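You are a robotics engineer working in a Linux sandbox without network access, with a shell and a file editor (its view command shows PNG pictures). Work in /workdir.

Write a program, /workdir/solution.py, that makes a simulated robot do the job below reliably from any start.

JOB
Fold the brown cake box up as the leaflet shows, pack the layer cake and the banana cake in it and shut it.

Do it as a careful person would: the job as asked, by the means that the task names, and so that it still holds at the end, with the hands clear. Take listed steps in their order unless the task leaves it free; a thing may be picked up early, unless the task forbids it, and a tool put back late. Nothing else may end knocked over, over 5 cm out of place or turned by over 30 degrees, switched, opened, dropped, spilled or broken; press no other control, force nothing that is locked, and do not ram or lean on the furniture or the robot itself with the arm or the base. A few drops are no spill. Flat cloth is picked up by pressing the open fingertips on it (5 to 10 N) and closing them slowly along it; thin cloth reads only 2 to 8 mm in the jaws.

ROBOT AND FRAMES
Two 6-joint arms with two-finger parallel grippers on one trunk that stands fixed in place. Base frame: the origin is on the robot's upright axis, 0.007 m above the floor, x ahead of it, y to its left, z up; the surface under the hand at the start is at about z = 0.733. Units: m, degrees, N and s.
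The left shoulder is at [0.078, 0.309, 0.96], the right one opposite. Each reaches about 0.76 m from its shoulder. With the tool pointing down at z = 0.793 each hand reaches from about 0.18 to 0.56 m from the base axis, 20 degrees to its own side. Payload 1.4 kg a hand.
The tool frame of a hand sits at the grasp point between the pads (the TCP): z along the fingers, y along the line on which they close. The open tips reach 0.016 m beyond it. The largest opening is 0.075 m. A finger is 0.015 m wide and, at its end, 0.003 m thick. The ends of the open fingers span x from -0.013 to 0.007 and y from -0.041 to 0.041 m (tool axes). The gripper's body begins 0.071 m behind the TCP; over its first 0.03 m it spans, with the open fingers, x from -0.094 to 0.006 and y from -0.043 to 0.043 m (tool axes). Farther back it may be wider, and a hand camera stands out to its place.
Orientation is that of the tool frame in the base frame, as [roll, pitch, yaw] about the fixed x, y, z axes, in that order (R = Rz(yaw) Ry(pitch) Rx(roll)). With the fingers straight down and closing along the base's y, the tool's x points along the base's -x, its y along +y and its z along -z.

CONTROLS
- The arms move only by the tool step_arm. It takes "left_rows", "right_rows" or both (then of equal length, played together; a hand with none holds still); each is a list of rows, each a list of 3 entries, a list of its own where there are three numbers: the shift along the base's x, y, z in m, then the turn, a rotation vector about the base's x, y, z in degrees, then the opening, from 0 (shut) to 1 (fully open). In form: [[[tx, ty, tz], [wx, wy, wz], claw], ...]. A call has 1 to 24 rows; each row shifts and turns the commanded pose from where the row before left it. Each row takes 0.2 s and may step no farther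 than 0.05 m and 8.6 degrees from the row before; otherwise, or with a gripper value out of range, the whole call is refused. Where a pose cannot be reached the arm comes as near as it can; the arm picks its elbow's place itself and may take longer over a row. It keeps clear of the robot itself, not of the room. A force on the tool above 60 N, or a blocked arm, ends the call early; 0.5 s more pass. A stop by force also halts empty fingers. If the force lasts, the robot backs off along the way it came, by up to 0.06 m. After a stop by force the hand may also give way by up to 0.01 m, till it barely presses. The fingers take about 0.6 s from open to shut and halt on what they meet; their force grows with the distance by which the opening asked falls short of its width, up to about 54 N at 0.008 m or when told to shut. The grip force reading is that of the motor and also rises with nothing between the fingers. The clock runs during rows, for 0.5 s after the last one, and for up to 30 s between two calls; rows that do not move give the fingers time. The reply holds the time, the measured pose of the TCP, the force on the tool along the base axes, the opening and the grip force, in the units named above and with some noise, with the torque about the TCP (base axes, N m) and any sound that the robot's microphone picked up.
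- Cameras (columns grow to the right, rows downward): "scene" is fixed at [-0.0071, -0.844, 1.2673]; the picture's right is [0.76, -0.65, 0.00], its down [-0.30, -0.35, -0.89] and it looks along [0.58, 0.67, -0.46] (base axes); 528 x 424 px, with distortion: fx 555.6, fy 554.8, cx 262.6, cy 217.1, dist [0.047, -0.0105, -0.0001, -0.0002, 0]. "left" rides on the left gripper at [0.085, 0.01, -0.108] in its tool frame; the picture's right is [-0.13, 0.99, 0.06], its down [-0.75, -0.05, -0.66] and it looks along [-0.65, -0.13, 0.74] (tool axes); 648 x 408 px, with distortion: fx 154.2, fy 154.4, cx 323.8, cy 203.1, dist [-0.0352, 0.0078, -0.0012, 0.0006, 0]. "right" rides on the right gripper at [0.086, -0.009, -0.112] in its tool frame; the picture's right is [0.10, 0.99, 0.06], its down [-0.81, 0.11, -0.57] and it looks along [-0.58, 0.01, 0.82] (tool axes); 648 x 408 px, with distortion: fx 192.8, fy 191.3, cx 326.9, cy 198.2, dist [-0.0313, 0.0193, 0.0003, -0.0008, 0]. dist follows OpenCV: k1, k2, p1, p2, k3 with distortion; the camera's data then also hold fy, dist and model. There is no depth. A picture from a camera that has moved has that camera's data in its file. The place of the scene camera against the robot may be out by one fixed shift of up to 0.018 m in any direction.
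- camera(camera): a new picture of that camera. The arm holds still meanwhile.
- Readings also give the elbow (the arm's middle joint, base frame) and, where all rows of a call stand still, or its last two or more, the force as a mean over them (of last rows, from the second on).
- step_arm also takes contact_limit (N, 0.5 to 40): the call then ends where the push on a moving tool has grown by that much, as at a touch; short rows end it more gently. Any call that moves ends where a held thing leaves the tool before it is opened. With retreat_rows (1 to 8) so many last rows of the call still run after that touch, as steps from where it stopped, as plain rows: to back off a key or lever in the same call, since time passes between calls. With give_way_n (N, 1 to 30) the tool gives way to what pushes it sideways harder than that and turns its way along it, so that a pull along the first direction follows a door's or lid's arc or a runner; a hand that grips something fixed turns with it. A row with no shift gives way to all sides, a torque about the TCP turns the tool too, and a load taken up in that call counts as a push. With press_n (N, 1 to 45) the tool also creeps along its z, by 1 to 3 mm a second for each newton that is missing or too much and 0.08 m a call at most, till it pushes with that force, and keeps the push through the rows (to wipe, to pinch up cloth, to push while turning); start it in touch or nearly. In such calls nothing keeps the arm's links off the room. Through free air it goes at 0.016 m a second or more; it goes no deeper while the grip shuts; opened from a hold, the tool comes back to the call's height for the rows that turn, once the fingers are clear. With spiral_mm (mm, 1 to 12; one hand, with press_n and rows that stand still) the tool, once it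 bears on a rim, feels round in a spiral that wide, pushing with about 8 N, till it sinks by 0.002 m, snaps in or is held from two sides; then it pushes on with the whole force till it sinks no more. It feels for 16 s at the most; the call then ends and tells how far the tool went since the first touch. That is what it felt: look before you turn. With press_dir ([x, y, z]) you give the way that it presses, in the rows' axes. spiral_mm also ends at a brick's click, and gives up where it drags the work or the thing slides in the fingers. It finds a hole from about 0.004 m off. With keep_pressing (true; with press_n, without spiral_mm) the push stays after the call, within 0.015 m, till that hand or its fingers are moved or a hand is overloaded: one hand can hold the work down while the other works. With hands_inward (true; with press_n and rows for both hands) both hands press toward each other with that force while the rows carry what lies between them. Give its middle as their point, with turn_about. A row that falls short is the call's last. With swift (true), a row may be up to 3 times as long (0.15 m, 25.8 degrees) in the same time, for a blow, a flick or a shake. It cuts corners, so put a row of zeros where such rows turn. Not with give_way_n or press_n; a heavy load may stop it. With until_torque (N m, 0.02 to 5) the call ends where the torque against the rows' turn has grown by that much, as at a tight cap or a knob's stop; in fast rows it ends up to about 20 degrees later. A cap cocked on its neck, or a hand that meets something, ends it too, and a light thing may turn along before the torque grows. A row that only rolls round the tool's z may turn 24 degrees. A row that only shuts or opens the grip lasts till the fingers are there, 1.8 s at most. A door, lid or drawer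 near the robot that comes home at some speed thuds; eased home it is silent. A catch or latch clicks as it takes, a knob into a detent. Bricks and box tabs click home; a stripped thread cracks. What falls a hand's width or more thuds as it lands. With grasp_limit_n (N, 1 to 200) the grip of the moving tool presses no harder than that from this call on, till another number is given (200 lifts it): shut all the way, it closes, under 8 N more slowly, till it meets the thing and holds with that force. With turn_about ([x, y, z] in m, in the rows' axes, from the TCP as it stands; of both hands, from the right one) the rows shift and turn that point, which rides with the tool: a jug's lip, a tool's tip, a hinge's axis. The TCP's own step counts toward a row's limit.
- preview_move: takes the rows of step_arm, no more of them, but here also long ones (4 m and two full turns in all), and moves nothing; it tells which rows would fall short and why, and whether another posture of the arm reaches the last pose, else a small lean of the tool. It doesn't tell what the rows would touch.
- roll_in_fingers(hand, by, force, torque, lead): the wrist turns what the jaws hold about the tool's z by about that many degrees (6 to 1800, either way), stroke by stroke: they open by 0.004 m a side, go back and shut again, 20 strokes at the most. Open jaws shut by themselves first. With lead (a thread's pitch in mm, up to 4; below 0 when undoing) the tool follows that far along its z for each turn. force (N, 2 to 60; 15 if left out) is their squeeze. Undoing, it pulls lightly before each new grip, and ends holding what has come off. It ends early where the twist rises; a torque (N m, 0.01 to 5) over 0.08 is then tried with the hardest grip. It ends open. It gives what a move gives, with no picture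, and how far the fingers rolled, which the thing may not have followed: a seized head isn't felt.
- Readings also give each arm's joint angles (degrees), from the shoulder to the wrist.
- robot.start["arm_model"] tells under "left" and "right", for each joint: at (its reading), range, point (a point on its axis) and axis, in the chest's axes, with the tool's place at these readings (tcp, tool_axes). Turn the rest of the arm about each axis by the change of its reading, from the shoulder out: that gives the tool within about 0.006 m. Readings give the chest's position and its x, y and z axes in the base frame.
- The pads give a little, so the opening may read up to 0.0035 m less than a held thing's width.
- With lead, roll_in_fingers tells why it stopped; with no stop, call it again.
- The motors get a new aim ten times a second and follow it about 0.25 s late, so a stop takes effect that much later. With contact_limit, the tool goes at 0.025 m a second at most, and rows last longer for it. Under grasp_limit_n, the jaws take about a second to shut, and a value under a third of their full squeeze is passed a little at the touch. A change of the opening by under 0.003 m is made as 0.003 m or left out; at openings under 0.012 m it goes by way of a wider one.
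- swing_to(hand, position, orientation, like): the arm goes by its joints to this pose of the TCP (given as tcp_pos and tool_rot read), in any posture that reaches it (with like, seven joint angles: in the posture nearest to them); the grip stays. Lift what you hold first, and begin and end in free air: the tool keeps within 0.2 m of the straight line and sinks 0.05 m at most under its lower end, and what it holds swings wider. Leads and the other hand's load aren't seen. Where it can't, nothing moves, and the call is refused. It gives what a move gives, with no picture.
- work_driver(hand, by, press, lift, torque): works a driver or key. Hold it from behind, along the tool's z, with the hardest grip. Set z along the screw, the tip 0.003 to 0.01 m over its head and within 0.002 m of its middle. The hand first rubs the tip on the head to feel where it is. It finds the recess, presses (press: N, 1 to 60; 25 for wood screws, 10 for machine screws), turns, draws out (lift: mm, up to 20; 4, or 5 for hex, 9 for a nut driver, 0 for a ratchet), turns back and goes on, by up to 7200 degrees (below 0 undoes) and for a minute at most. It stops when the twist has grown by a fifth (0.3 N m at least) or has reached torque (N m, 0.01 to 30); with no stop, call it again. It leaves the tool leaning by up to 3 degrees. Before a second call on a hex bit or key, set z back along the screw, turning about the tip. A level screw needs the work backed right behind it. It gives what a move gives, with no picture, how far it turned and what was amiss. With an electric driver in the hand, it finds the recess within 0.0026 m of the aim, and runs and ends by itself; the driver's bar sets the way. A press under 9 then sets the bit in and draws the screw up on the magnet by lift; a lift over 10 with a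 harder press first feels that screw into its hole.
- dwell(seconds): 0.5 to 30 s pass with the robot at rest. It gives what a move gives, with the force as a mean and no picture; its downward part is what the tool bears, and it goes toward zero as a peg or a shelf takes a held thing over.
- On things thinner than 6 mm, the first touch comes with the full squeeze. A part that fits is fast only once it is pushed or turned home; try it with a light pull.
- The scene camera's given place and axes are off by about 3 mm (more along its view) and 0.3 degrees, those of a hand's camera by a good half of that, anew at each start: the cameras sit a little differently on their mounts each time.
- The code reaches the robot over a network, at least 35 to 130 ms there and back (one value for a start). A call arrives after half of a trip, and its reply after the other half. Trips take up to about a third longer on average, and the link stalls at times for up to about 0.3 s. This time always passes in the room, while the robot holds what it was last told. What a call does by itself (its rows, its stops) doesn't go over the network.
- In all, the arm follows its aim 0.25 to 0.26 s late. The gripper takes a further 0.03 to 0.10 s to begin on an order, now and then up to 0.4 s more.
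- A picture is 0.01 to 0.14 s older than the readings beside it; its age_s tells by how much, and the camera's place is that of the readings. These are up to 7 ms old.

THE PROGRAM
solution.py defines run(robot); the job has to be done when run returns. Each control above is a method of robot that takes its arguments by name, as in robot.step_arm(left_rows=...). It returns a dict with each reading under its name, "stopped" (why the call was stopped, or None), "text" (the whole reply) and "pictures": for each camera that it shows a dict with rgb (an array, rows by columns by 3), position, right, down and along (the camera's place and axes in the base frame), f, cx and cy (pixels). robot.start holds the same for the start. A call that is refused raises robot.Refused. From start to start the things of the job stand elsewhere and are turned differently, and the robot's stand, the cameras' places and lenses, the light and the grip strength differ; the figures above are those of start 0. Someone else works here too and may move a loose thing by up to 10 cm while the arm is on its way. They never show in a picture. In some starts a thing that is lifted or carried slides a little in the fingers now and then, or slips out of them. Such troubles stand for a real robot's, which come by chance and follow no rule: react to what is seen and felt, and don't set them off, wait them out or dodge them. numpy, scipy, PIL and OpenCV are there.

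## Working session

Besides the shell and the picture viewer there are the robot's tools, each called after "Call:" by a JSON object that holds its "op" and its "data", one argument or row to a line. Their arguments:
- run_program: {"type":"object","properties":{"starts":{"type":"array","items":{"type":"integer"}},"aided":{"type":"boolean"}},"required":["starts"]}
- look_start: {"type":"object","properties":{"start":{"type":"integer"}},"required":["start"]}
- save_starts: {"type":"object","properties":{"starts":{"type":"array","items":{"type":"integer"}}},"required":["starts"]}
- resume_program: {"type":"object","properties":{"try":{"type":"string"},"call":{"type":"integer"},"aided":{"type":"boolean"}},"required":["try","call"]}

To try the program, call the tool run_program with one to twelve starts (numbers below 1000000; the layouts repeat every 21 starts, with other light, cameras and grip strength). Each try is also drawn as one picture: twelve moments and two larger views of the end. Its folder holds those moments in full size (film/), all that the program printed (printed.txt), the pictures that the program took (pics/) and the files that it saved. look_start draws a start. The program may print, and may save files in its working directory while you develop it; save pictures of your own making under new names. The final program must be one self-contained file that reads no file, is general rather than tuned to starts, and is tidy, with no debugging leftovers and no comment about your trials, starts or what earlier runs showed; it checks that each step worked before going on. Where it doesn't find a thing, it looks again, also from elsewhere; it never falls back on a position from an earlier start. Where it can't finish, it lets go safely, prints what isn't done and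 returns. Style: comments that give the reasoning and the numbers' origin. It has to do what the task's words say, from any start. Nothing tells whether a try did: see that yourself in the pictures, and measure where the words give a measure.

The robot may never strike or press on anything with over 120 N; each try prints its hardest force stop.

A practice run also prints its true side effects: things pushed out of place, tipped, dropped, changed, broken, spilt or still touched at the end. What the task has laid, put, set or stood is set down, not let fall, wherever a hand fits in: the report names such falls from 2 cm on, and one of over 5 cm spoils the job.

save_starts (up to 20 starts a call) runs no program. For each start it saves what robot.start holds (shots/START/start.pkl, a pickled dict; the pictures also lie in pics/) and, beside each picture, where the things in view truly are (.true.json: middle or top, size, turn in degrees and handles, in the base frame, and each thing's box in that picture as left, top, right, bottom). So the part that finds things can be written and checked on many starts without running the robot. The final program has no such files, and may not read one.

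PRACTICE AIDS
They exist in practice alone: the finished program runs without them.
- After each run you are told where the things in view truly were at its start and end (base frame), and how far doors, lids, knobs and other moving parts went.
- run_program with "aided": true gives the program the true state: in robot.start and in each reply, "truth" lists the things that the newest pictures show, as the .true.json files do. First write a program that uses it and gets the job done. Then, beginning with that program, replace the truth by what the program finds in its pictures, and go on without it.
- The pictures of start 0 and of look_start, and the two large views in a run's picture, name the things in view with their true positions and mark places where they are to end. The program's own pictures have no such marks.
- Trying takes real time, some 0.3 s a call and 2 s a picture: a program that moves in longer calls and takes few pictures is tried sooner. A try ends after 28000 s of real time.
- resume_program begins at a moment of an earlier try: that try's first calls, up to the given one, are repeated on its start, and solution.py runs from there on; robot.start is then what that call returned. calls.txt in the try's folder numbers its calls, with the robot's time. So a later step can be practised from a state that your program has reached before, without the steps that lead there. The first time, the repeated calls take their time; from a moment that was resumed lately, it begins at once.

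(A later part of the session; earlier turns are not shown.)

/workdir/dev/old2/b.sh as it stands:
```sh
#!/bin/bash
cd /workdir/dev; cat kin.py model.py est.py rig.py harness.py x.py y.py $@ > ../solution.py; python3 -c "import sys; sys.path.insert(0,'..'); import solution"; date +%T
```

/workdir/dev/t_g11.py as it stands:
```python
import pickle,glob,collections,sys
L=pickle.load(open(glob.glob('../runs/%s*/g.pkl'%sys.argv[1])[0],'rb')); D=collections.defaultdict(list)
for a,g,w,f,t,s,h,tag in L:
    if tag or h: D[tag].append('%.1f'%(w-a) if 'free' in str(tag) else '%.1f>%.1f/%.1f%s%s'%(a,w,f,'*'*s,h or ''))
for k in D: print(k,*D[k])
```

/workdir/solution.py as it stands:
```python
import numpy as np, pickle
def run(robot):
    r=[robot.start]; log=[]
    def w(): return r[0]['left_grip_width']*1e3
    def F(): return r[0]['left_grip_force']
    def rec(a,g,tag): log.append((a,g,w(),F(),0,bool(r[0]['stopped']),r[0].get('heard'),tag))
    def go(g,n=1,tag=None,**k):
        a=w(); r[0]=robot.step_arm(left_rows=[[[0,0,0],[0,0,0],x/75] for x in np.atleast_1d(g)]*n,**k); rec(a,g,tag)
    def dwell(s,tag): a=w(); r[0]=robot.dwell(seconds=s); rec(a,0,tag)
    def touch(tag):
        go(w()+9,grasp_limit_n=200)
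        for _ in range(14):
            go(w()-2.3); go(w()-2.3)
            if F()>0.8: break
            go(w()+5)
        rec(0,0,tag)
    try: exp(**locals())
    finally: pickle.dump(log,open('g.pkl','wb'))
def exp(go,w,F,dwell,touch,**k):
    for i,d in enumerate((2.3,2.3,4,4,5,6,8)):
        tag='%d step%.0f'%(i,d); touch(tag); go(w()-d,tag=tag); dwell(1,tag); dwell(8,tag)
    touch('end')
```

Call:
{"op": "resume_program", "data": {
  "try": "077_start19",
  "call": 70
}}

```text
start 19: the program ran to its end; ended at 292 s after 129 calls; force stops 0; side effects: order layer cake broken; order layer cake is still touched; picture: runs/080_start19/film.png
truly, at the start (base frame, m): brown cake box middle [0.424, -0.349, 0.748], turned -170.0 degrees; layer cake middle [0.49, -0.06, 0.763], turned 20.0 degrees; brown cake box inside top [0.425, -0.351, 0.749], turned -170.0 degrees; banana cake middle [0.473, 0.077, 0.763], turned 67.0 degrees; brown cake box right side middle [0.308, -0.37, 0.748], turned to 0.0 degrees (shut 90.0, open 0.0); brown cake box right front ear middle [0.289, -0.264, 0.748], turned to -0.0 degrees (shut 90.0, open 0.0); brown cake box front wall middle [0.405, -0.242, 0.748], turned to -0.0 degrees (shut 90.0, open 0.0); brown cake box right back ear middle [0.327, -0.476, 0.748], turned to 0.0 degrees (shut 90.0, open 0.0); brown cake box wall top middle [0.4, -0.213, 0.748], turned to -0.0 degrees (shut 90.0, open 0.0); brown cake box inner wall middle [0.395, -0.184, 0.748], turned to -0.0 degrees (shut 90.0, open 0.0); brown cake box back wall middle [0.443, -0.456, 0.748], turned to -0.0 degrees (shut 90.0, open 0.0); brown cake box right lid wing middle [0.357, -0.579, 0.748], turned to 0.0 degrees (shut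 90.0, open 0.0); brown cake box left side middle [0.541, -0.328, 0.748], turned to 0.0 degrees (shut 90.0, open 0.0); brown cake box left front ear middle [0.521, -0.222, 0.748], turned to -0.0 degrees (shut 90.0, open 0.0); brown cake box lid middle [0.462, -0.557, 0.748], turned to 0.0 degrees (shut 90.0, open 0.0); brown cake box left back ear middle [0.559, -0.434, 0.748], turned to 0.0 degrees (shut 90.0, open 0.0)
truly, at the end (base frame, m): brown cake box middle [0.424, -0.349, 0.748], turned -170.0 degrees; layer cake middle [0.491, -0.061, 0.763], turned 19.0 degrees; brown cake box inside top [0.425, -0.351, 0.749], turned -170.0 degrees; banana cake middle [0.473, 0.077, 0.763], turned 67.0 degrees; brown cake box inner wall middle [0.395, -0.184, 0.748], turned to -0.0 degrees (shut 90.0, open 0.0); brown cake box left front ear middle [0.521, -0.222, 0.748], turned to -0.0 degrees (shut 90.0, open 0.0); brown cake box wall top middle [0.4, -0.213, 0.748], turned to -0.0 degrees (shut 90.0, open 0.0); brown cake box right back ear middle [0.327, -0.476, 0.748], turned to 0.0 degrees (shut 90.0, open 0.0); brown cake box right side middle [0.308, -0.37, 0.748], turned to 0.0 degrees (shut 90.0, open 0.0); brown cake box front wall middle [0.405, -0.242, 0.748], turned to -0.0 degrees (shut 90.0, open 0.0); brown cake box back wall middle [0.443, -0.456, 0.748], turned to -0.0 degrees (shut 90.0, open 0.0); brown cake box right lid wing middle [0.357, -0.579, 0.748], turned to 0.0 degrees (shut 90.0, open 0.0); brown cake box right front ear middle [0.289, -0.264, 0.748], turned to -0.0 degrees (shut 90.0, open 0.0); brown cake box lid middle [0.462, -0.557, 0.748], turned to 0.0 degrees (shut 90.0, open 0.0); brown cake box left side middle [0.541, -0.328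, 0.748], turned to 0.0 degrees (shut 90.0, open 0.0); brown cake box left back ear middle [0.559, -0.434, 0.748], turned to 0.0 degrees (shut 90.0, open 0.0)
truly, parts that move: brown cake box right side turns from 90 (shut) to 0 (open) degrees: 0 at the start, 0 to 0 on the way, 0 at the end; brown cake box right front ear turns from 90 (shut) to 0 (open) degrees: -0 at the start, -0 to -0 on the way, -0 at the end; brown cake box front wall turns from 90 (shut) to 0 (open) degrees: -0 at the start, -0 to -0 on the way, -0 at the end; brown cake box right back ear turns from 90 (shut) to 0 (open) degrees: 0 at the start, 0 to 0 on the way, 0 at the end; brown cake box wall top turns from 90 (shut) to 0 (open) degrees: -0 at the start, -0 to -0 on the way, -0 at the end; brown cake box inner wall turns from 90 (shut) to 0 (open) degrees: -0 at the start, -0 to -0 on the way, -0 at the end; brown cake box back wall turns from 90 (shut) to 0 (open) degrees: -0 at the start, -0 to -0 on the way, -0 at the end; brown cake box right lid wing turns from 90 (shut) to 0 (open) degrees: 0 at the start, 0 to 0 on the way, 0 at the end
```

```bash
cd /workdir/dev; python3 t_g11.py 080
```

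```text
0 step2 0.0>44.5/2.4 44.5>43.0/9.6 43.0>43.0/9.5 43.0>43.0/9.7
1 step2 0.0>44.2/0.9 44.2>42.1/6.6* 42.1>41.6/0.0crack 41.6>41.6/0.0
2 step4 0.0>38.2/3.2 38.2>35.8/12.0 35.8>35.8/11.5 35.8>35.8/12.5
3 step4 0.0>37.1/1.3 37.1>34.7/15.9 34.7>34.7/16.8 34.7>34.7/16.1
4 step5 0.0>36.0/1.9 36.0>32.2/10.4 32.2>32.2/10.1 32.2>32.2/10.3
5 step6 0.0>33.3/1.1 33.3>29.3/16.0 29.3>29.3/16.1 29.3>29.3/15.8
6 step8 0.0>30.4/1.1 30.4>24.6/24.8 24.6>24.6/24.7 24.6>24.6/24.5
end 0.0>26.0/1.8
```

```bash
cd /workdir; ls; ls src dev; wc -l src/*; cat src/g_cakes.py
```

```text
dev
pics
runs
shots
solution.py
src
start0
dev:
b.sh
ck.py
ckpt.py
common.py
cv.py
cw.py
ed.py
gx.py
harness.py
ld.py
lg.py
mock.py
mocks.sh
mont.py
n.sh
old
old2
ov.py
ov2.py
pic.py
py
s.py
st.py
t_boxed.py
t_cake.py
t_cal.py
t_col.py
t_err.py
t_find.py
t_g10.py
t_g11.py
t_g3.py
t_g4.py
t_g5.py
t_g6.py
t_g7.py
t_g8.py
t_g9.py
t_gl.py
t_gl2.py
t_gl3.py
t_grasp.py
t_grip.py
t_grip2.py
t_lid.py
t_shape.py
t_sig.py
t_survey.py
t_sv.py
t_top.py
t_track.py
t_x.py
tab.py
top.py
tr.py
trb.py
x.py

src:
a_geometry.py
b_arms.py
c_blank.py
d_vision.py
e_rig.py
f_fold.py
g_cakes.py
h_lid.py
i_run.py
  107 src/a_geometry.py
  103 src/b_arms.py
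   71 src/c_blank.py
  439 src/d_vision.py
  262 src/e_rig.py
  413 src/f_fold.py
  217 src/g_cakes.py
  177 src/h_lid.py
   34 src/i_run.py
 1823 total


# ---------------------------------------------------------------- handling the cakes

def cake_grips(pitches, rolls=(0,), skews=(0,), offsets=(0,)):
    """Grips across a cake's width, in its frame, the plainest first. Leaning along the cake costs nothing but room;
    leaning across it (roll) holds only while the upper fingertip still meets its side, which is up to 20 degrees."""
    grips = []
    for pitch, roll, skew, offset, turn in itertools.product(pitches, rolls, skews, offsets, (0, 180)):
        G = placed(rot(EZ, turn + skew) @ rot(EX, roll) @ rot(EY, -pitch) @ DOWN, np.array([offset, 0, 11]))
        lowest = apply(G, np.vstack(hand_shapes(62) + [CAMERA_LUMP]))[:, 2].min()
        grips.append((abs(pitch - 3) + 4 * abs(roll) + 3 * abs(skew) + abs(offset), shift(0, 0, max(0, 6 - lowest)) @ G))
    return [G for _, G in sorted(grips, key=lambda grip: grip[0])]


PLAIN_GRIPS = cake_grips(range(-10, 36, 5))  # with these the gripper's body clears the box's walls
FAR_GRIPS = cake_grips(range(-20, 51, 10), range(-20, 21, 10), (-12, 0, 12), (-30, 0, 30))
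HAND_CLOUD = np.vstack([np.linspace(a, b, 5) for lump in hand_shapes(JAWS) + [CAMERA_LUMP] for a, b in itertools.combinations(lump, 2)])


def clears(T, frame, size):
    """Whether the hand keeps 8 mm off a block that stands on a frame."""
    return (np.abs(apply(inv(frame) @ T, HAND_CLOUD)) > np.multiply(size, (0.5, 0.5, 1)) + 8).any(1).all()


def first_grip(rig, cake, grips, *frames, margin=3):
    """The first of the grips that the left hand can make at all of these places of a cake, and just above them."""
    box = rig.belief.box, (2 * HALF_U, 2 * HALF_V, WALL * sind(rig.belief.folds["far side"]))

    def possible(F, T):
        blocks = [] if in_box(rig, F) else [box] + [(other.frame, other.size) for other in others(rig, cake)]
        return room(solve("left", T)) > -9 and rig.left.room(T, shift(0, 0, 40) @ T) > margin and all(clears(T, *block) for block in blocks)

    return next((G for G in grips if all(possible(F, F @ G) for F in frames)), None)


def others(rig, cake):
    return [other for other in rig.cakes.values() if other.name != cake.name]


def in_box(rig, frame):
    return (np.abs(apply(inv(rig.belief.box), frame[:3, 3])[:2]) < (HALF_U, HALF_V)).all()


def distance_between(a, b):
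    return norm(a[:, None] - b).min()


def in_the_way(cake):
    """Whether it lies where the box is to go, or the left hand, which lies almost flat 345 before the box's middle."""
    rim = cake.rim()[:, :2]
    return (rim < np.add(FRONT_SPOT, (115, 345))).all(1).any() or (rim < np.add(LID_SPOT, (120, 110))).all(1).any()


def survey(rig, names):
    """Finds these cakes on the table, looking from more places as needed. Gives the pictures."""
    # The fingers hide what lies straight beyond them, so the hand looks sideways and has the far table beside them.
    places, views = [(510, 90, -66), (540, 330, 85), (470, 360, -85), (540, 270, -85), (520, 180, 100), (420, 0, -45)], []
    for i in tries(9, "the " + " or the ".join(names) + " cannot be found"):
        x, y, yaw = places[i % len(places)]
        point = np.array([x, y, 0.0])
        rig.left.overlook(point, rig.left.facing(point, yaw, -15), 220)
        views.append(rig.view("left"))
        if i:
            found = sorted((find_cake(rig.belief, views, name) for name in names), key=lambda find: find[1])
            worst, sureness = found[0]
            if sureness > 0.73 - 0.03 * i:
                rig.cakes.update({cake.name: cake for cake, _ in found})
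                return views
            if sureness > 0.2 and i % 3 == 1:  # a closer look at what may be it, from either side in turn
                places.insert(i + 1, (*worst.numbers[:2], 70 * (-1) ** i))


def bare_table(rig, views, cake):
    """The grid's cells that some picture shows as even grey, and those that this cake will leave free."""
    bare = np.zeros(GRID.shape[:2], bool)
    for view in views:
        light = np.log(view.rgb.sum(-1) + 24)
        uneven = cv2.morphologyEx(light, cv2.MORPH_GRADIENT, np.ones((3, 3))) > 0.12
        free = np.float32((norm(view.hue) < 0.12) & ~uneven) + cake.patch(view, inv(rig.belief.camera(view)), 25)
        bare |= np.multiply(*from_above(rig.belief, view, free, cake.numbers[2])) > 0.5
    return bare


def parking(rig, cake, bare):
    """A grip and a place for the cake: out of the way, on bare table, and easy to take it from."""
    hand, z, percent = rig.left, cake.numbers[2], cake.numbers[4]
    frames = rig.belief.frames(rig.belief.x)
    taken = np.vstack([other.rim(0) for other in others(rig, cake)] + [apply(frames[name], RIMS[name]) for name in PANELS])
    spots = []
    for x, y, turn in itertools.product(range(580, 641, 10), range(100, 321, 15), (0, -20, 20)):
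        spot = Cake(cake.name, x, y, z, bearing(*(x, y) - foot(hand.name)[:2]) + turn, percent + 12)
        if not in_the_way(spot) and (gap := distance_between(spot.rim(0), taken)) > 25:
            cells = np.int32(np.round((np.vstack([spot.rim(0, m) for m in range(-20, 16, 5)])[:, :2] - GRID[0, 0, :2]) / CELL))
            # Low y keeps off the table's end, and leaves room beside it for the other cake.
            spots.append((3000 * (1 - bare[tuple(cells.T)].mean()) + 2 * x + y + abs(turn) - 3 * min(gap, 45), spot.frame))
    spots = [F for _, F in sorted(spots, key=lambda spot: spot[0]) if first_grip(rig, cake, PLAIN_GRIPS[-6:-2], F, margin=3.5) is not None]
    for margin in (3, 1.5, 0):
        grips = [G for G in FAR_GRIPS if first_grip(rig, cake, [G], cake.frame, margin=margin) is not None][:20]
        for F, turn in itertools.product(spots, (0, 180)):
            if (G := first_grip(rig, cake, grips, F @ pose(rot(EZ, turn)), margin=margin)) is not None:
                return G, F @ pose(rot(EZ, turn))
    return None, None


def holds(hand, width):
    """Whether the jaws have a cake of this width. Empty, they read up to 0.3 N or have shut."""
    return hand.width > width - 8 and hand.squeeze > 0.6


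def grip_gently(hand, width, squeeze):
    """Closes in on a cake till the jaws press it with this force, or up to 2 N more."""
    # A force limit is passed at the touch, so the jaws go by width instead. They step by whole mm from where they are,
    # 3 at the least, and may make a late step twice. So only the least step ever touches, and near the cake each one
    # reaches 1 mm farther than the last, or 2 if it is soft. It is asked for short, so that a touch prompts no other.
    touches = 0
    for _ in range(40):
        hand.move(gap=min(hand.width - 2.7, hand.gap - 0.2))  # an order that is the same as the last is ignored
        touches += hand.squeeze > 1.2
        if hand.width < width - 7 or touches > 10:
            break
        if hand.squeeze > squeeze:
            if abs(hand.goal[2, 1]) > 0.1:  # jaws that lean across the cake have to follow it as it turns into them
                hand.move(gap=0, grasp_limit_n=squeeze - 1.5)
            return
        if hand.width < width + 7 or hand.squeeze > 1.2:
            hand.move(gap=hand.width + (5 if touches < 4 else 4))
            hand.move(gap=hand.width - 2.7)
    raise Upset


def pick_up(rig, cake, grip):
    """Takes a last look from just above the cake, in case it has been moved, and lifts it. Gives where it lay."""
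    hand = rig.left
    hand.travel(shift(0, 0, 36) @ cake.frame @ grip, JAWS)
    view = rig.view(hand.name)
    seen, quality = fit_cake(rig.belief, [view], cake, (4, 4, 0, 3, 0), in_box(rig, cake.frame))
    change, sight = seen.numbers - cake.numbers, unit((cake.frame - rig.belief.camera(view))[:3, 3])
    if sight[2] > -0.7:  # a grazing view tells where the cake is, but not how far off
        change[:3] -= sight * (sight @ change[:3])
    if quality < 0.1 or norm(change) > 18:
        raise Upset
    frame = Cake(cake.name, *cake.numbers + change).frame
    hand.move(shift(0, 0, 36) @ frame @ grip, min(JAWS, cake.size[1] + (18 if in_box(rig, frame) else 26)))
    if not hand.lower(frame @ grip):
        raise Upset
    grip_gently(hand, cake.size[1], rig.cake_squeeze)
    hand.move(shift(0, 0, 14) @ hand.goal, speed=60)
    hand.settle(9)
    return frame


def carry_cake(rig, cake, grip, target, height):
    """Takes a cake to a target at this height and sets it down; or back where it lay, if something is in the way."""
    hand, home = rig.left, pick_up(rig, cake, grip)
    for frame in (target, home):
        hand.travel(shift(0, 0, height) @ frame @ grip, height=height + 8)
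        if not holds(hand, cake.size[1]):
            rig.cake_squeeze = min(7.0, rig.cake_squeeze + 1.2)
            break
        if hand.lower(frame @ grip):
            hand.move(push=-2 * EZ)  # so that it bears on the ground before the jaws open
            hand.move(gap=hand.width + 10, push=NONE, grasp_limit_n=200)
            hand.move(shift(0, 0, 60) @ hand.goal, speed=80)
            rig.cakes[cake.name] = Cake(cake.name, *frame[:3, 3], bearing(*frame[:2, 0]), cake.numbers[4])
            return
    raise Upset


def put_aside(rig, cake, views):
    """Gives whether there was a place for the cake and a way to get it there."""
    grip, target = parking(rig, cake, bare_table(rig, views, cake))
    if grip is None:
        return False
    way = np.linspace(cake.frame[:3, 3], target[:3, 3], 20)
    free = all(distance_between(way, other.rim(0)) > 80 for other in others(rig, cake))
    with attempt(rig.left):
        carry_cake(rig, cake, grip, target, 12 if free else 44)
    return True


def make_room(rig):
    """Moves the cakes that lie in the way of the folding, or too far off for a plain grip."""
    for _ in tries(12, "the cakes do not stay out of the way"):
        views = survey(rig, CAKES)
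        due = [cake for cake in rig.cakes.values() if in_the_way(cake) or first_grip(rig, cake, PLAIN_GRIPS, cake.frame) is None]
        if not due:
            return rig.left.rest()
        # The farther one goes first, as it takes up the spare room. If there is none, the other cake has to move over.
        order = sorted(rig.cakes.values(), key=lambda cake: (cake not in due, -cake.numbers[0]))
        if not any(put_aside(rig, cake, views) for cake in order):
            raise Failed("the cakes cannot be put out of the way")


def pack(rig, name, v):
    """Lays a cake across the box at v, and sees that it lies clear of where the wings and the flap go in."""
    hand = rig.left

    def meant(turn=0):
        return Cake(name, *apply(rig.belief.box, (0, v, CARD / 2)), rig.belief.place[3] + turn, rig.cakes[name].numbers[4])

    for _ in tries(9, f"the {name} does not get into the box"):
        rig.look(hand, 0, 30)
        cake, quality = fit_cake(rig.belief, rig.views[:1], meant(), (10, 10, 0, 8, 0), True)
        if quality < 0.2 or not in_box(rig, cake.frame):
            slide_box(hand, LID_SPOT)
            views, cake = survey(rig, [name]), rig.cakes[name]
        elif (np.abs(apply(inv(meant().frame), cake.rim())[:, :2]) < (78, 34)).all():
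            rig.cakes[name] = cake
            return
        targets = meant().frame, meant(180).frame
        if plan := next(((G, T) for G in PLAIN_GRIPS for T in targets if first_grip(rig, cake, [G], cake.frame, T) is not None), None):
            with attempt(hand):
                carry_cake(rig, cake, *plan, 12 if in_box(rig, cake.frame) else 70)
        elif not in_box(rig, cake.frame) and not put_aside(rig, cake, views):
            slide_box(hand, np.subtract(LID_SPOT, (0, 120)))  # someone has pushed the cake behind the box
            put_aside(rig, cake, views)
```

```bash
cd /workdir; cat src/e_rig.py; cat src/i_run.py; cat dev/b.sh
```

```text
# ---------------------------------------------------------------- moving

# The joints are springs, so a push is made by ordering a hand beyond its goal. All three figures come from comparing
# orders, readings and pictures under load.
STIFFNESS = np.array([80e3, 80e3, 80e3, 10e3, 10e3, 10e3])  # N mm a radian
FRICTION = np.array([0.06, 0.22, 0.1, 0.08, 0.1, 0.1])  # degrees by which a joint comes to rest behind its order
FLEX = 0.15  # the links give by this share of the joints' give, unseen by the motors
MOST_GIVE = 24  # degrees; from about 28 on, the robot takes a joint for blocked and backs off
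CLEAR = 75  # travelling height of a hand's lowest point; the walls stand 55 high


class Upset(Failed):
    """A move was stopped or missed its hold. The step may be tried again after a new look."""


def tries(count, what):
    """Numbers the tries at something, and gives up after the last."""
    yield from range(count)
    raise Failed(what)


@contextmanager
def attempt(*hands):
    """Frees the hands if the moves within are upset."""
    try:
        yield
    except Upset:
        for hand in hands:
            with suppress(Upset):
                hand.let_go()


class Hand:
    """One arm, steered by where its tool truly is and by the push that it should exert at its point of contact."""

    def __init__(self, rig, name):
        self.rig, self.name = rig, name
        self.command = self.goal = read_pose(name, rig.reply)
        self.gap, self.push, self.contact = JAWS, NONE, TIP
        self.ordered, self.lead = read_joints(name, rig.reply), np.zeros(6)

    @property
    def width(self):
        return 1000 * self.rig.reply[self.name + "_grip_width"]

    @property
    def squeeze(self):
        return self.rig.reply[self.name + "_grip_force"]

    @property
    def tool(self):
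        q = read_joints(self.name, self.rig.reply)
        return self.rig.belief.correction(self.name, q, slack=-FLEX * self.give(q, self.push)) @ read_pose(self.name, self.rig.reply)

    @property
    def miss(self):
        return apply(self.goal, self.contact) - apply(self.tool, self.contact)

    def levers(self, q):
        """How far the point of contact moves for a radian of each joint."""
        T, points, axes = chain(self.name, q)
        return np.cross(axes, apply(T, self.contact) - points)

    def give(self, q, push):
        return np.degrees(self.levers(q) @ push / STIFFNESS)

    def needed(self, limit):
        """The push that would take up most of what a loaded fingertip now misses its goal by."""
        J = self.levers(read_joints(self.name, self.rig.reply))
        push = self.push + 0.8 * np.linalg.solve(J.T @ (J / STIFFNESS[:, None]) + 0.7 * np.eye(3), self.miss)
        return push * min(1, limit / (norm(push) + 1e-9))

    def joints_for(self, T):
        q = solve(self.name, T)
        for _ in range(2):
            q = solve(self.name, inv(self.rig.belief.correction(self.name, q)) @ T)
        return q

    def room(self, *poses):
        return min(room(self.joints_for(T)) for T in poses)

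    def way_round(self, poses_for):
        """The jaws are alike, so each grip can be made two ways round (1 or -1). Gives the one that suits the joints."""
        return max((1, -1), key=lambda way: self.room(*poses_for(way)))

    def order(self, T, push):
        q = self.joints_for(T)
        if (q != np.clip(q, LOW, HIGH)).any():  # at a joint's stop the tilt gives way, not the fingertip's place
            tilted = chain(self.name, np.clip(q, LOW, HIGH))[0][:3, :3]
            q = solve(self.name, placed(tilted, apply(chain(self.name, q)[0], self.contact), self.contact))
        q = q + np.clip(self.give(q, push), -MOST_GIVE, MOST_GIVE)
        self.lead, self.ordered = np.clip(self.lead + 2 * (q - self.ordered), -FRICTION, FRICTION), q
        return chain(self.name, np.clip(q + self.lead, LOW, HIGH))[0]

    def rebase(self):
        """In free air, takes the measured pose for the ordered one, which cancels the arm's sag."""
        self.command = chain(self.name, solve(self.name, read_pose(self.name, self.rig.reply)) + self.lead)[0]

    def move(self, path=None, gap=None, push=None, speed=150, **options):
        """Goes through poses, openings and pushes. Each is a list of waypoints, one value, or None to keep it."""
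        legs = max(len(value) if isinstance(value, list) else 1 for value in (path, gap, push))
        lists = [value if isinstance(value, list) else [now if value is None else value] * legs
                 for value, now in ((path, self.goal), (gap, self.gap), (push, self.push))]
        steps = []
        for T, opening, force in zip(*lists):
            rows = max(1, norm((T - self.goal)[:3, 3]) / (0.2 * speed), norm(force - self.push) / 2.5,
                       norm(turn_between(self.goal, T)) / min(7.5, 0.08 * speed))
            steps += [(blend(self.goal, T, t), self.gap + t * (opening - self.gap), self.push + t * (force - self.push))
                      for t in np.linspace(0, 1, int(np.ceil(rows)) + 1)[1:]]
            self.goal, self.gap, self.push = T, opening, force
        self.play(steps, options)

    def rows_for(self, steps):
        """As many of the steps as fit in a call, as rows, and the step that each row belongs to."""
        rows, owners = [], []
        for i, (T, gap, push) in enumerate(steps):
            order = self.order(T, push)
            stride, turn = (order - self.command)[:3, 3], turn_between(self.command, order)
            parts = 1 + int(max(norm(stride) / 49, norm(turn) / 8.5))
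            if len(rows) + parts > 24:
                break
            rows += [[(stride / parts / 1000).tolist(), (turn / parts).tolist(), float(np.clip(gap / JAWS, 0, 1))]] * parts
            owners += [i] * parts
            self.command = order
        return rows, owners

    def play(self, steps, options):
        while steps:
            rows, owners = self.rows_for(steps)
            self.rig.take(self.rig.robot.step_arm(**{self.name + "_rows": rows}, **options))
            reply, done = self.rig.reply, owners[-1] + 1
            if reply["stopped"]:
                for hand in self.rig.hands:
                    hand.command = read_pose(hand.name, reply)
                if "left the tool" not in reply["stopped"]:
                    raise Upset(f"the {self.name} hand was stopped")
                # A card that turns in the jaws counts as having left them, which is harmless. But the stop drops
                # the orders of both hands, so the other one has to take up its push again.
                if self.rig.other(self).push.any():
                    self.rig.other(self).move()
                row = re.search(r"row (\d+)", reply["stopped"])
                done = owners[min(int(row[1]), len(owners)) - 1 if row else -1]
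            short = re.search(r"short by ([\d.]+) m", reply["text"])
            if short and float(short[1]) > 0.015:
                raise Upset(f"the {self.name} hand fell short")
            steps = steps[done:]

    def settle(self, within=1.5):
        """Repeats the order till the hand, in free air, is where it should be."""
        for _ in range(3):
            if norm(self.miss) > within:
                self.rebase()
                self.move()

    def lower(self, T):
        """Sinks to a pose in stages, each making up for the last one's miss. Gives whether nothing held it up."""
        start, stages = self.goal, 1 + int(norm((T - self.goal)[:3, 3]) / 12)
        for stage in range(stages):
            self.rebase()
            self.move(blend(start, T, (stage + 1) / stages), speed=35)
            if stage and self.miss[2] < -9:  # the first stage may only take up the joints' play
                return False
        return True

    def raised(self, T, height):
        """The pose lifted until the whole hand is at least so high above the table."""
        lowest = apply(T, np.vstack(hand_shapes(JAWS) + [CAMERA_LUMP]))[:, 2].min()
        return shift(0, 0, max(0, self.rig.belief.place[2] + height - lowest)) @ T

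    def travel(self, T, gap=None, height=CLEAR):
        """Goes up, across and down, each in a call of its own so that no corner is cut."""
        if self.push.any():
            self.move(push=NONE)
        self.contact = TIP
        A, B = self.raised(self.goal, height), self.raised(T, height)
        if A[2, 3] > self.goal[2, 3] + 1:
            self.move(A)
        self.rebase()
        # Across by the joints, so that the wrist turns the way that its stops allow.
        a, b = solve(self.name, A), solve(self.name, B)
        way = [self.raised(chain(self.name, q)[0], height) for q in np.linspace(a, b, int(np.abs(b - a).max() / 20) + 2)[1:-1]]
        self.move(way + [B], gap, speed=200)
        if B[2, 3] > T[2, 3]:
            self.settle(3)
            self.move(T, speed=120)

    def overlook(self, point, R, height=120):
        """Opens the hand above a point, or as near as the arm gets, so that its camera sees what lies around it."""
        T = pose(R, (*point[:2], self.rig.belief.place[2] + height))
        easy = unit((point - foot(self.name)) * (1, 1, 0)) * 330 + foot(self.name)
        poses = [shift(*(easy - point)[:2] * t, 0) @ T for t in np.linspace(0, 1, 21)]
        self.travel(next((P for P in poses if self.room(P) > 3), poses[-1]), JAWS)

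    def facing(self, point, yaw=0, pitch=0, roll=0):
        """Tool axes with the fingers down and the camera looking along the arm toward a point, or turned from there."""
        return rot(EZ, bearing(*(point - foot(self.name))[:2])) @ rot(EY, pitch) @ rot(EX, roll) @ rot(EZ, yaw) @ DOWN

    def rest(self, height=CLEAR):
        """Stands aside, with the camera turned toward the work."""
        side = SIDE[self.name]
        self.travel(pose(rot(EZ, -30 * side) @ DOWN, (320, 380 * side - 40, self.rig.belief.place[2] + 170)), JAWS, height)

    def let_go(self):
        """Drops all push, opens a little and draws the fingers back, from wherever the hand has got to."""
        self.goal, self.push = self.tool, NONE
        self.move(gap=min(JAWS, self.width + 14), grasp_limit_n=200)
        self.move(shift(0, 0, 15) @ self.goal @ shift(0, 0, -35), speed=80)


class Rig:
    """The robot, its latest readings and the belief about the scene."""

    def __init__(self, robot):
        self.robot, self.reply, self.belief, self.heard = robot, robot.start, Belief(), ""
        self.belief.place[2] = TABLE_Z
        self.cakes, self.views = {}, []
        self.cake_squeeze = 4.6  # lifts a cake unless the pads are very slick; it dents from 7 N on
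        self.hands = self.left, self.right = Hand(self, "left"), Hand(self, "right")

    def other(self, hand):
        return self.right if hand is self.left else self.left

    def take(self, reply):
        self.reply = reply
        self.heard += str(reply.get("heard") or "")

    def dwell(self, seconds):
        self.take(self.robot.dwell(seconds=seconds))

    def view(self, name):
        return View(name, self.robot.camera(camera=name)["pictures"][name], self.reply)

    def at(self, fingers, closing, point, at=TIP):
        """The tool pose with its point `at` on a point of the box; the two directions are in the box's frame too."""
        return self.belief.box @ placed(aim(fingers, closing), np.asarray(point, float), at)

    def track(self, views):
        """Fits the box to pictures, the first of which must agree. Failing that, allows for its having been moved."""
        moved = self.belief
        for turn in range(3):
            if turn == 2:
                moved = Belief(self.belief.x, self.belief.cov)
                moved.place[:] = self.belief.jostled(50).fitted(views, WIDE)[0].place
            fit, shares = moved.jostled(10).fitted(views[:1] if turn == 1 else views)
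            if shares[0] > FITS:
                self.belief = fit
                return True
        return False

    def look(self, hand, u=0, v=0, R=None, height=120):
        """Measures the box from above its point (u, v), or else from elsewhere. Gives the creases' angles."""
        for du, dv, dz in ((0, 0, 0), (0, 0, 70), (-50, 60, 50), (30, -60, 30)):
            point = apply(self.belief.box, (u + du, v + dv, 0))
            with attempt(hand):
                hand.overlook(point, hand.facing(point) if R is None else R, height + dz)
            self.views = [self.view(hand.name), self.view("scene")]
            if self.track(self.views):
                return self.belief.folds
            R = None
        raise Failed("the box does not look as it should")


# ---------------------------------------------------------------- the job

# The folds follow the leaflet's order. The cakes lie side by side with a finger's room between them and the walls.
STEPS = [
    ("find the box", find_box),
    ("make room for folding", make_room),
    ("fold up the sides", fold_sides),
    ("fold in the ears", fold_ears),
    ("roll and lock the front wall", fold_front),
    ("fold the wings and the flap", fold_wings_and_flap),
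    ("raise the back wall and the lid", raise_lid),
    ("pack the layer cake", lambda rig: pack(rig, "layer cake", -37)),
    ("pack the banana cake", lambda rig: pack(rig, "banana cake", 28)),
    ("shut the box", shut),
]


def run(robot):
    rig, left_to_do = Rig(robot), list(STEPS)
    try:
        while left_to_do:
            left_to_do[0][1](rig)
            left_to_do.pop(0)
        print("The box is folded, packed and shut.")
    except (Failed, robot.Refused) as why:
        print(f"Stopped, because {why}. Not done:", ", ".join(name for name, _ in left_to_do))
        for hand in rig.hands:
            with suppress(Failed, robot.Refused):
                hand.let_go()
    for hand in rig.hands:
        with suppress(Failed, robot.Refused):
            hand.rest(240 if left_to_do else CLEAR)
#!/bin/bash
# b.sh [final | extra files]: builds solution.py, with the development harness unless "final"
cd /workdir/dev; if [ "$1" = final ]; then cat ../src/[a-y]_*.py; else cat ../src/[a-y]_*.py harness.py $@; fi > ../solution.py; python3 -c "import sys; sys.path.insert(0,'..'); import solution"; date +%T
```

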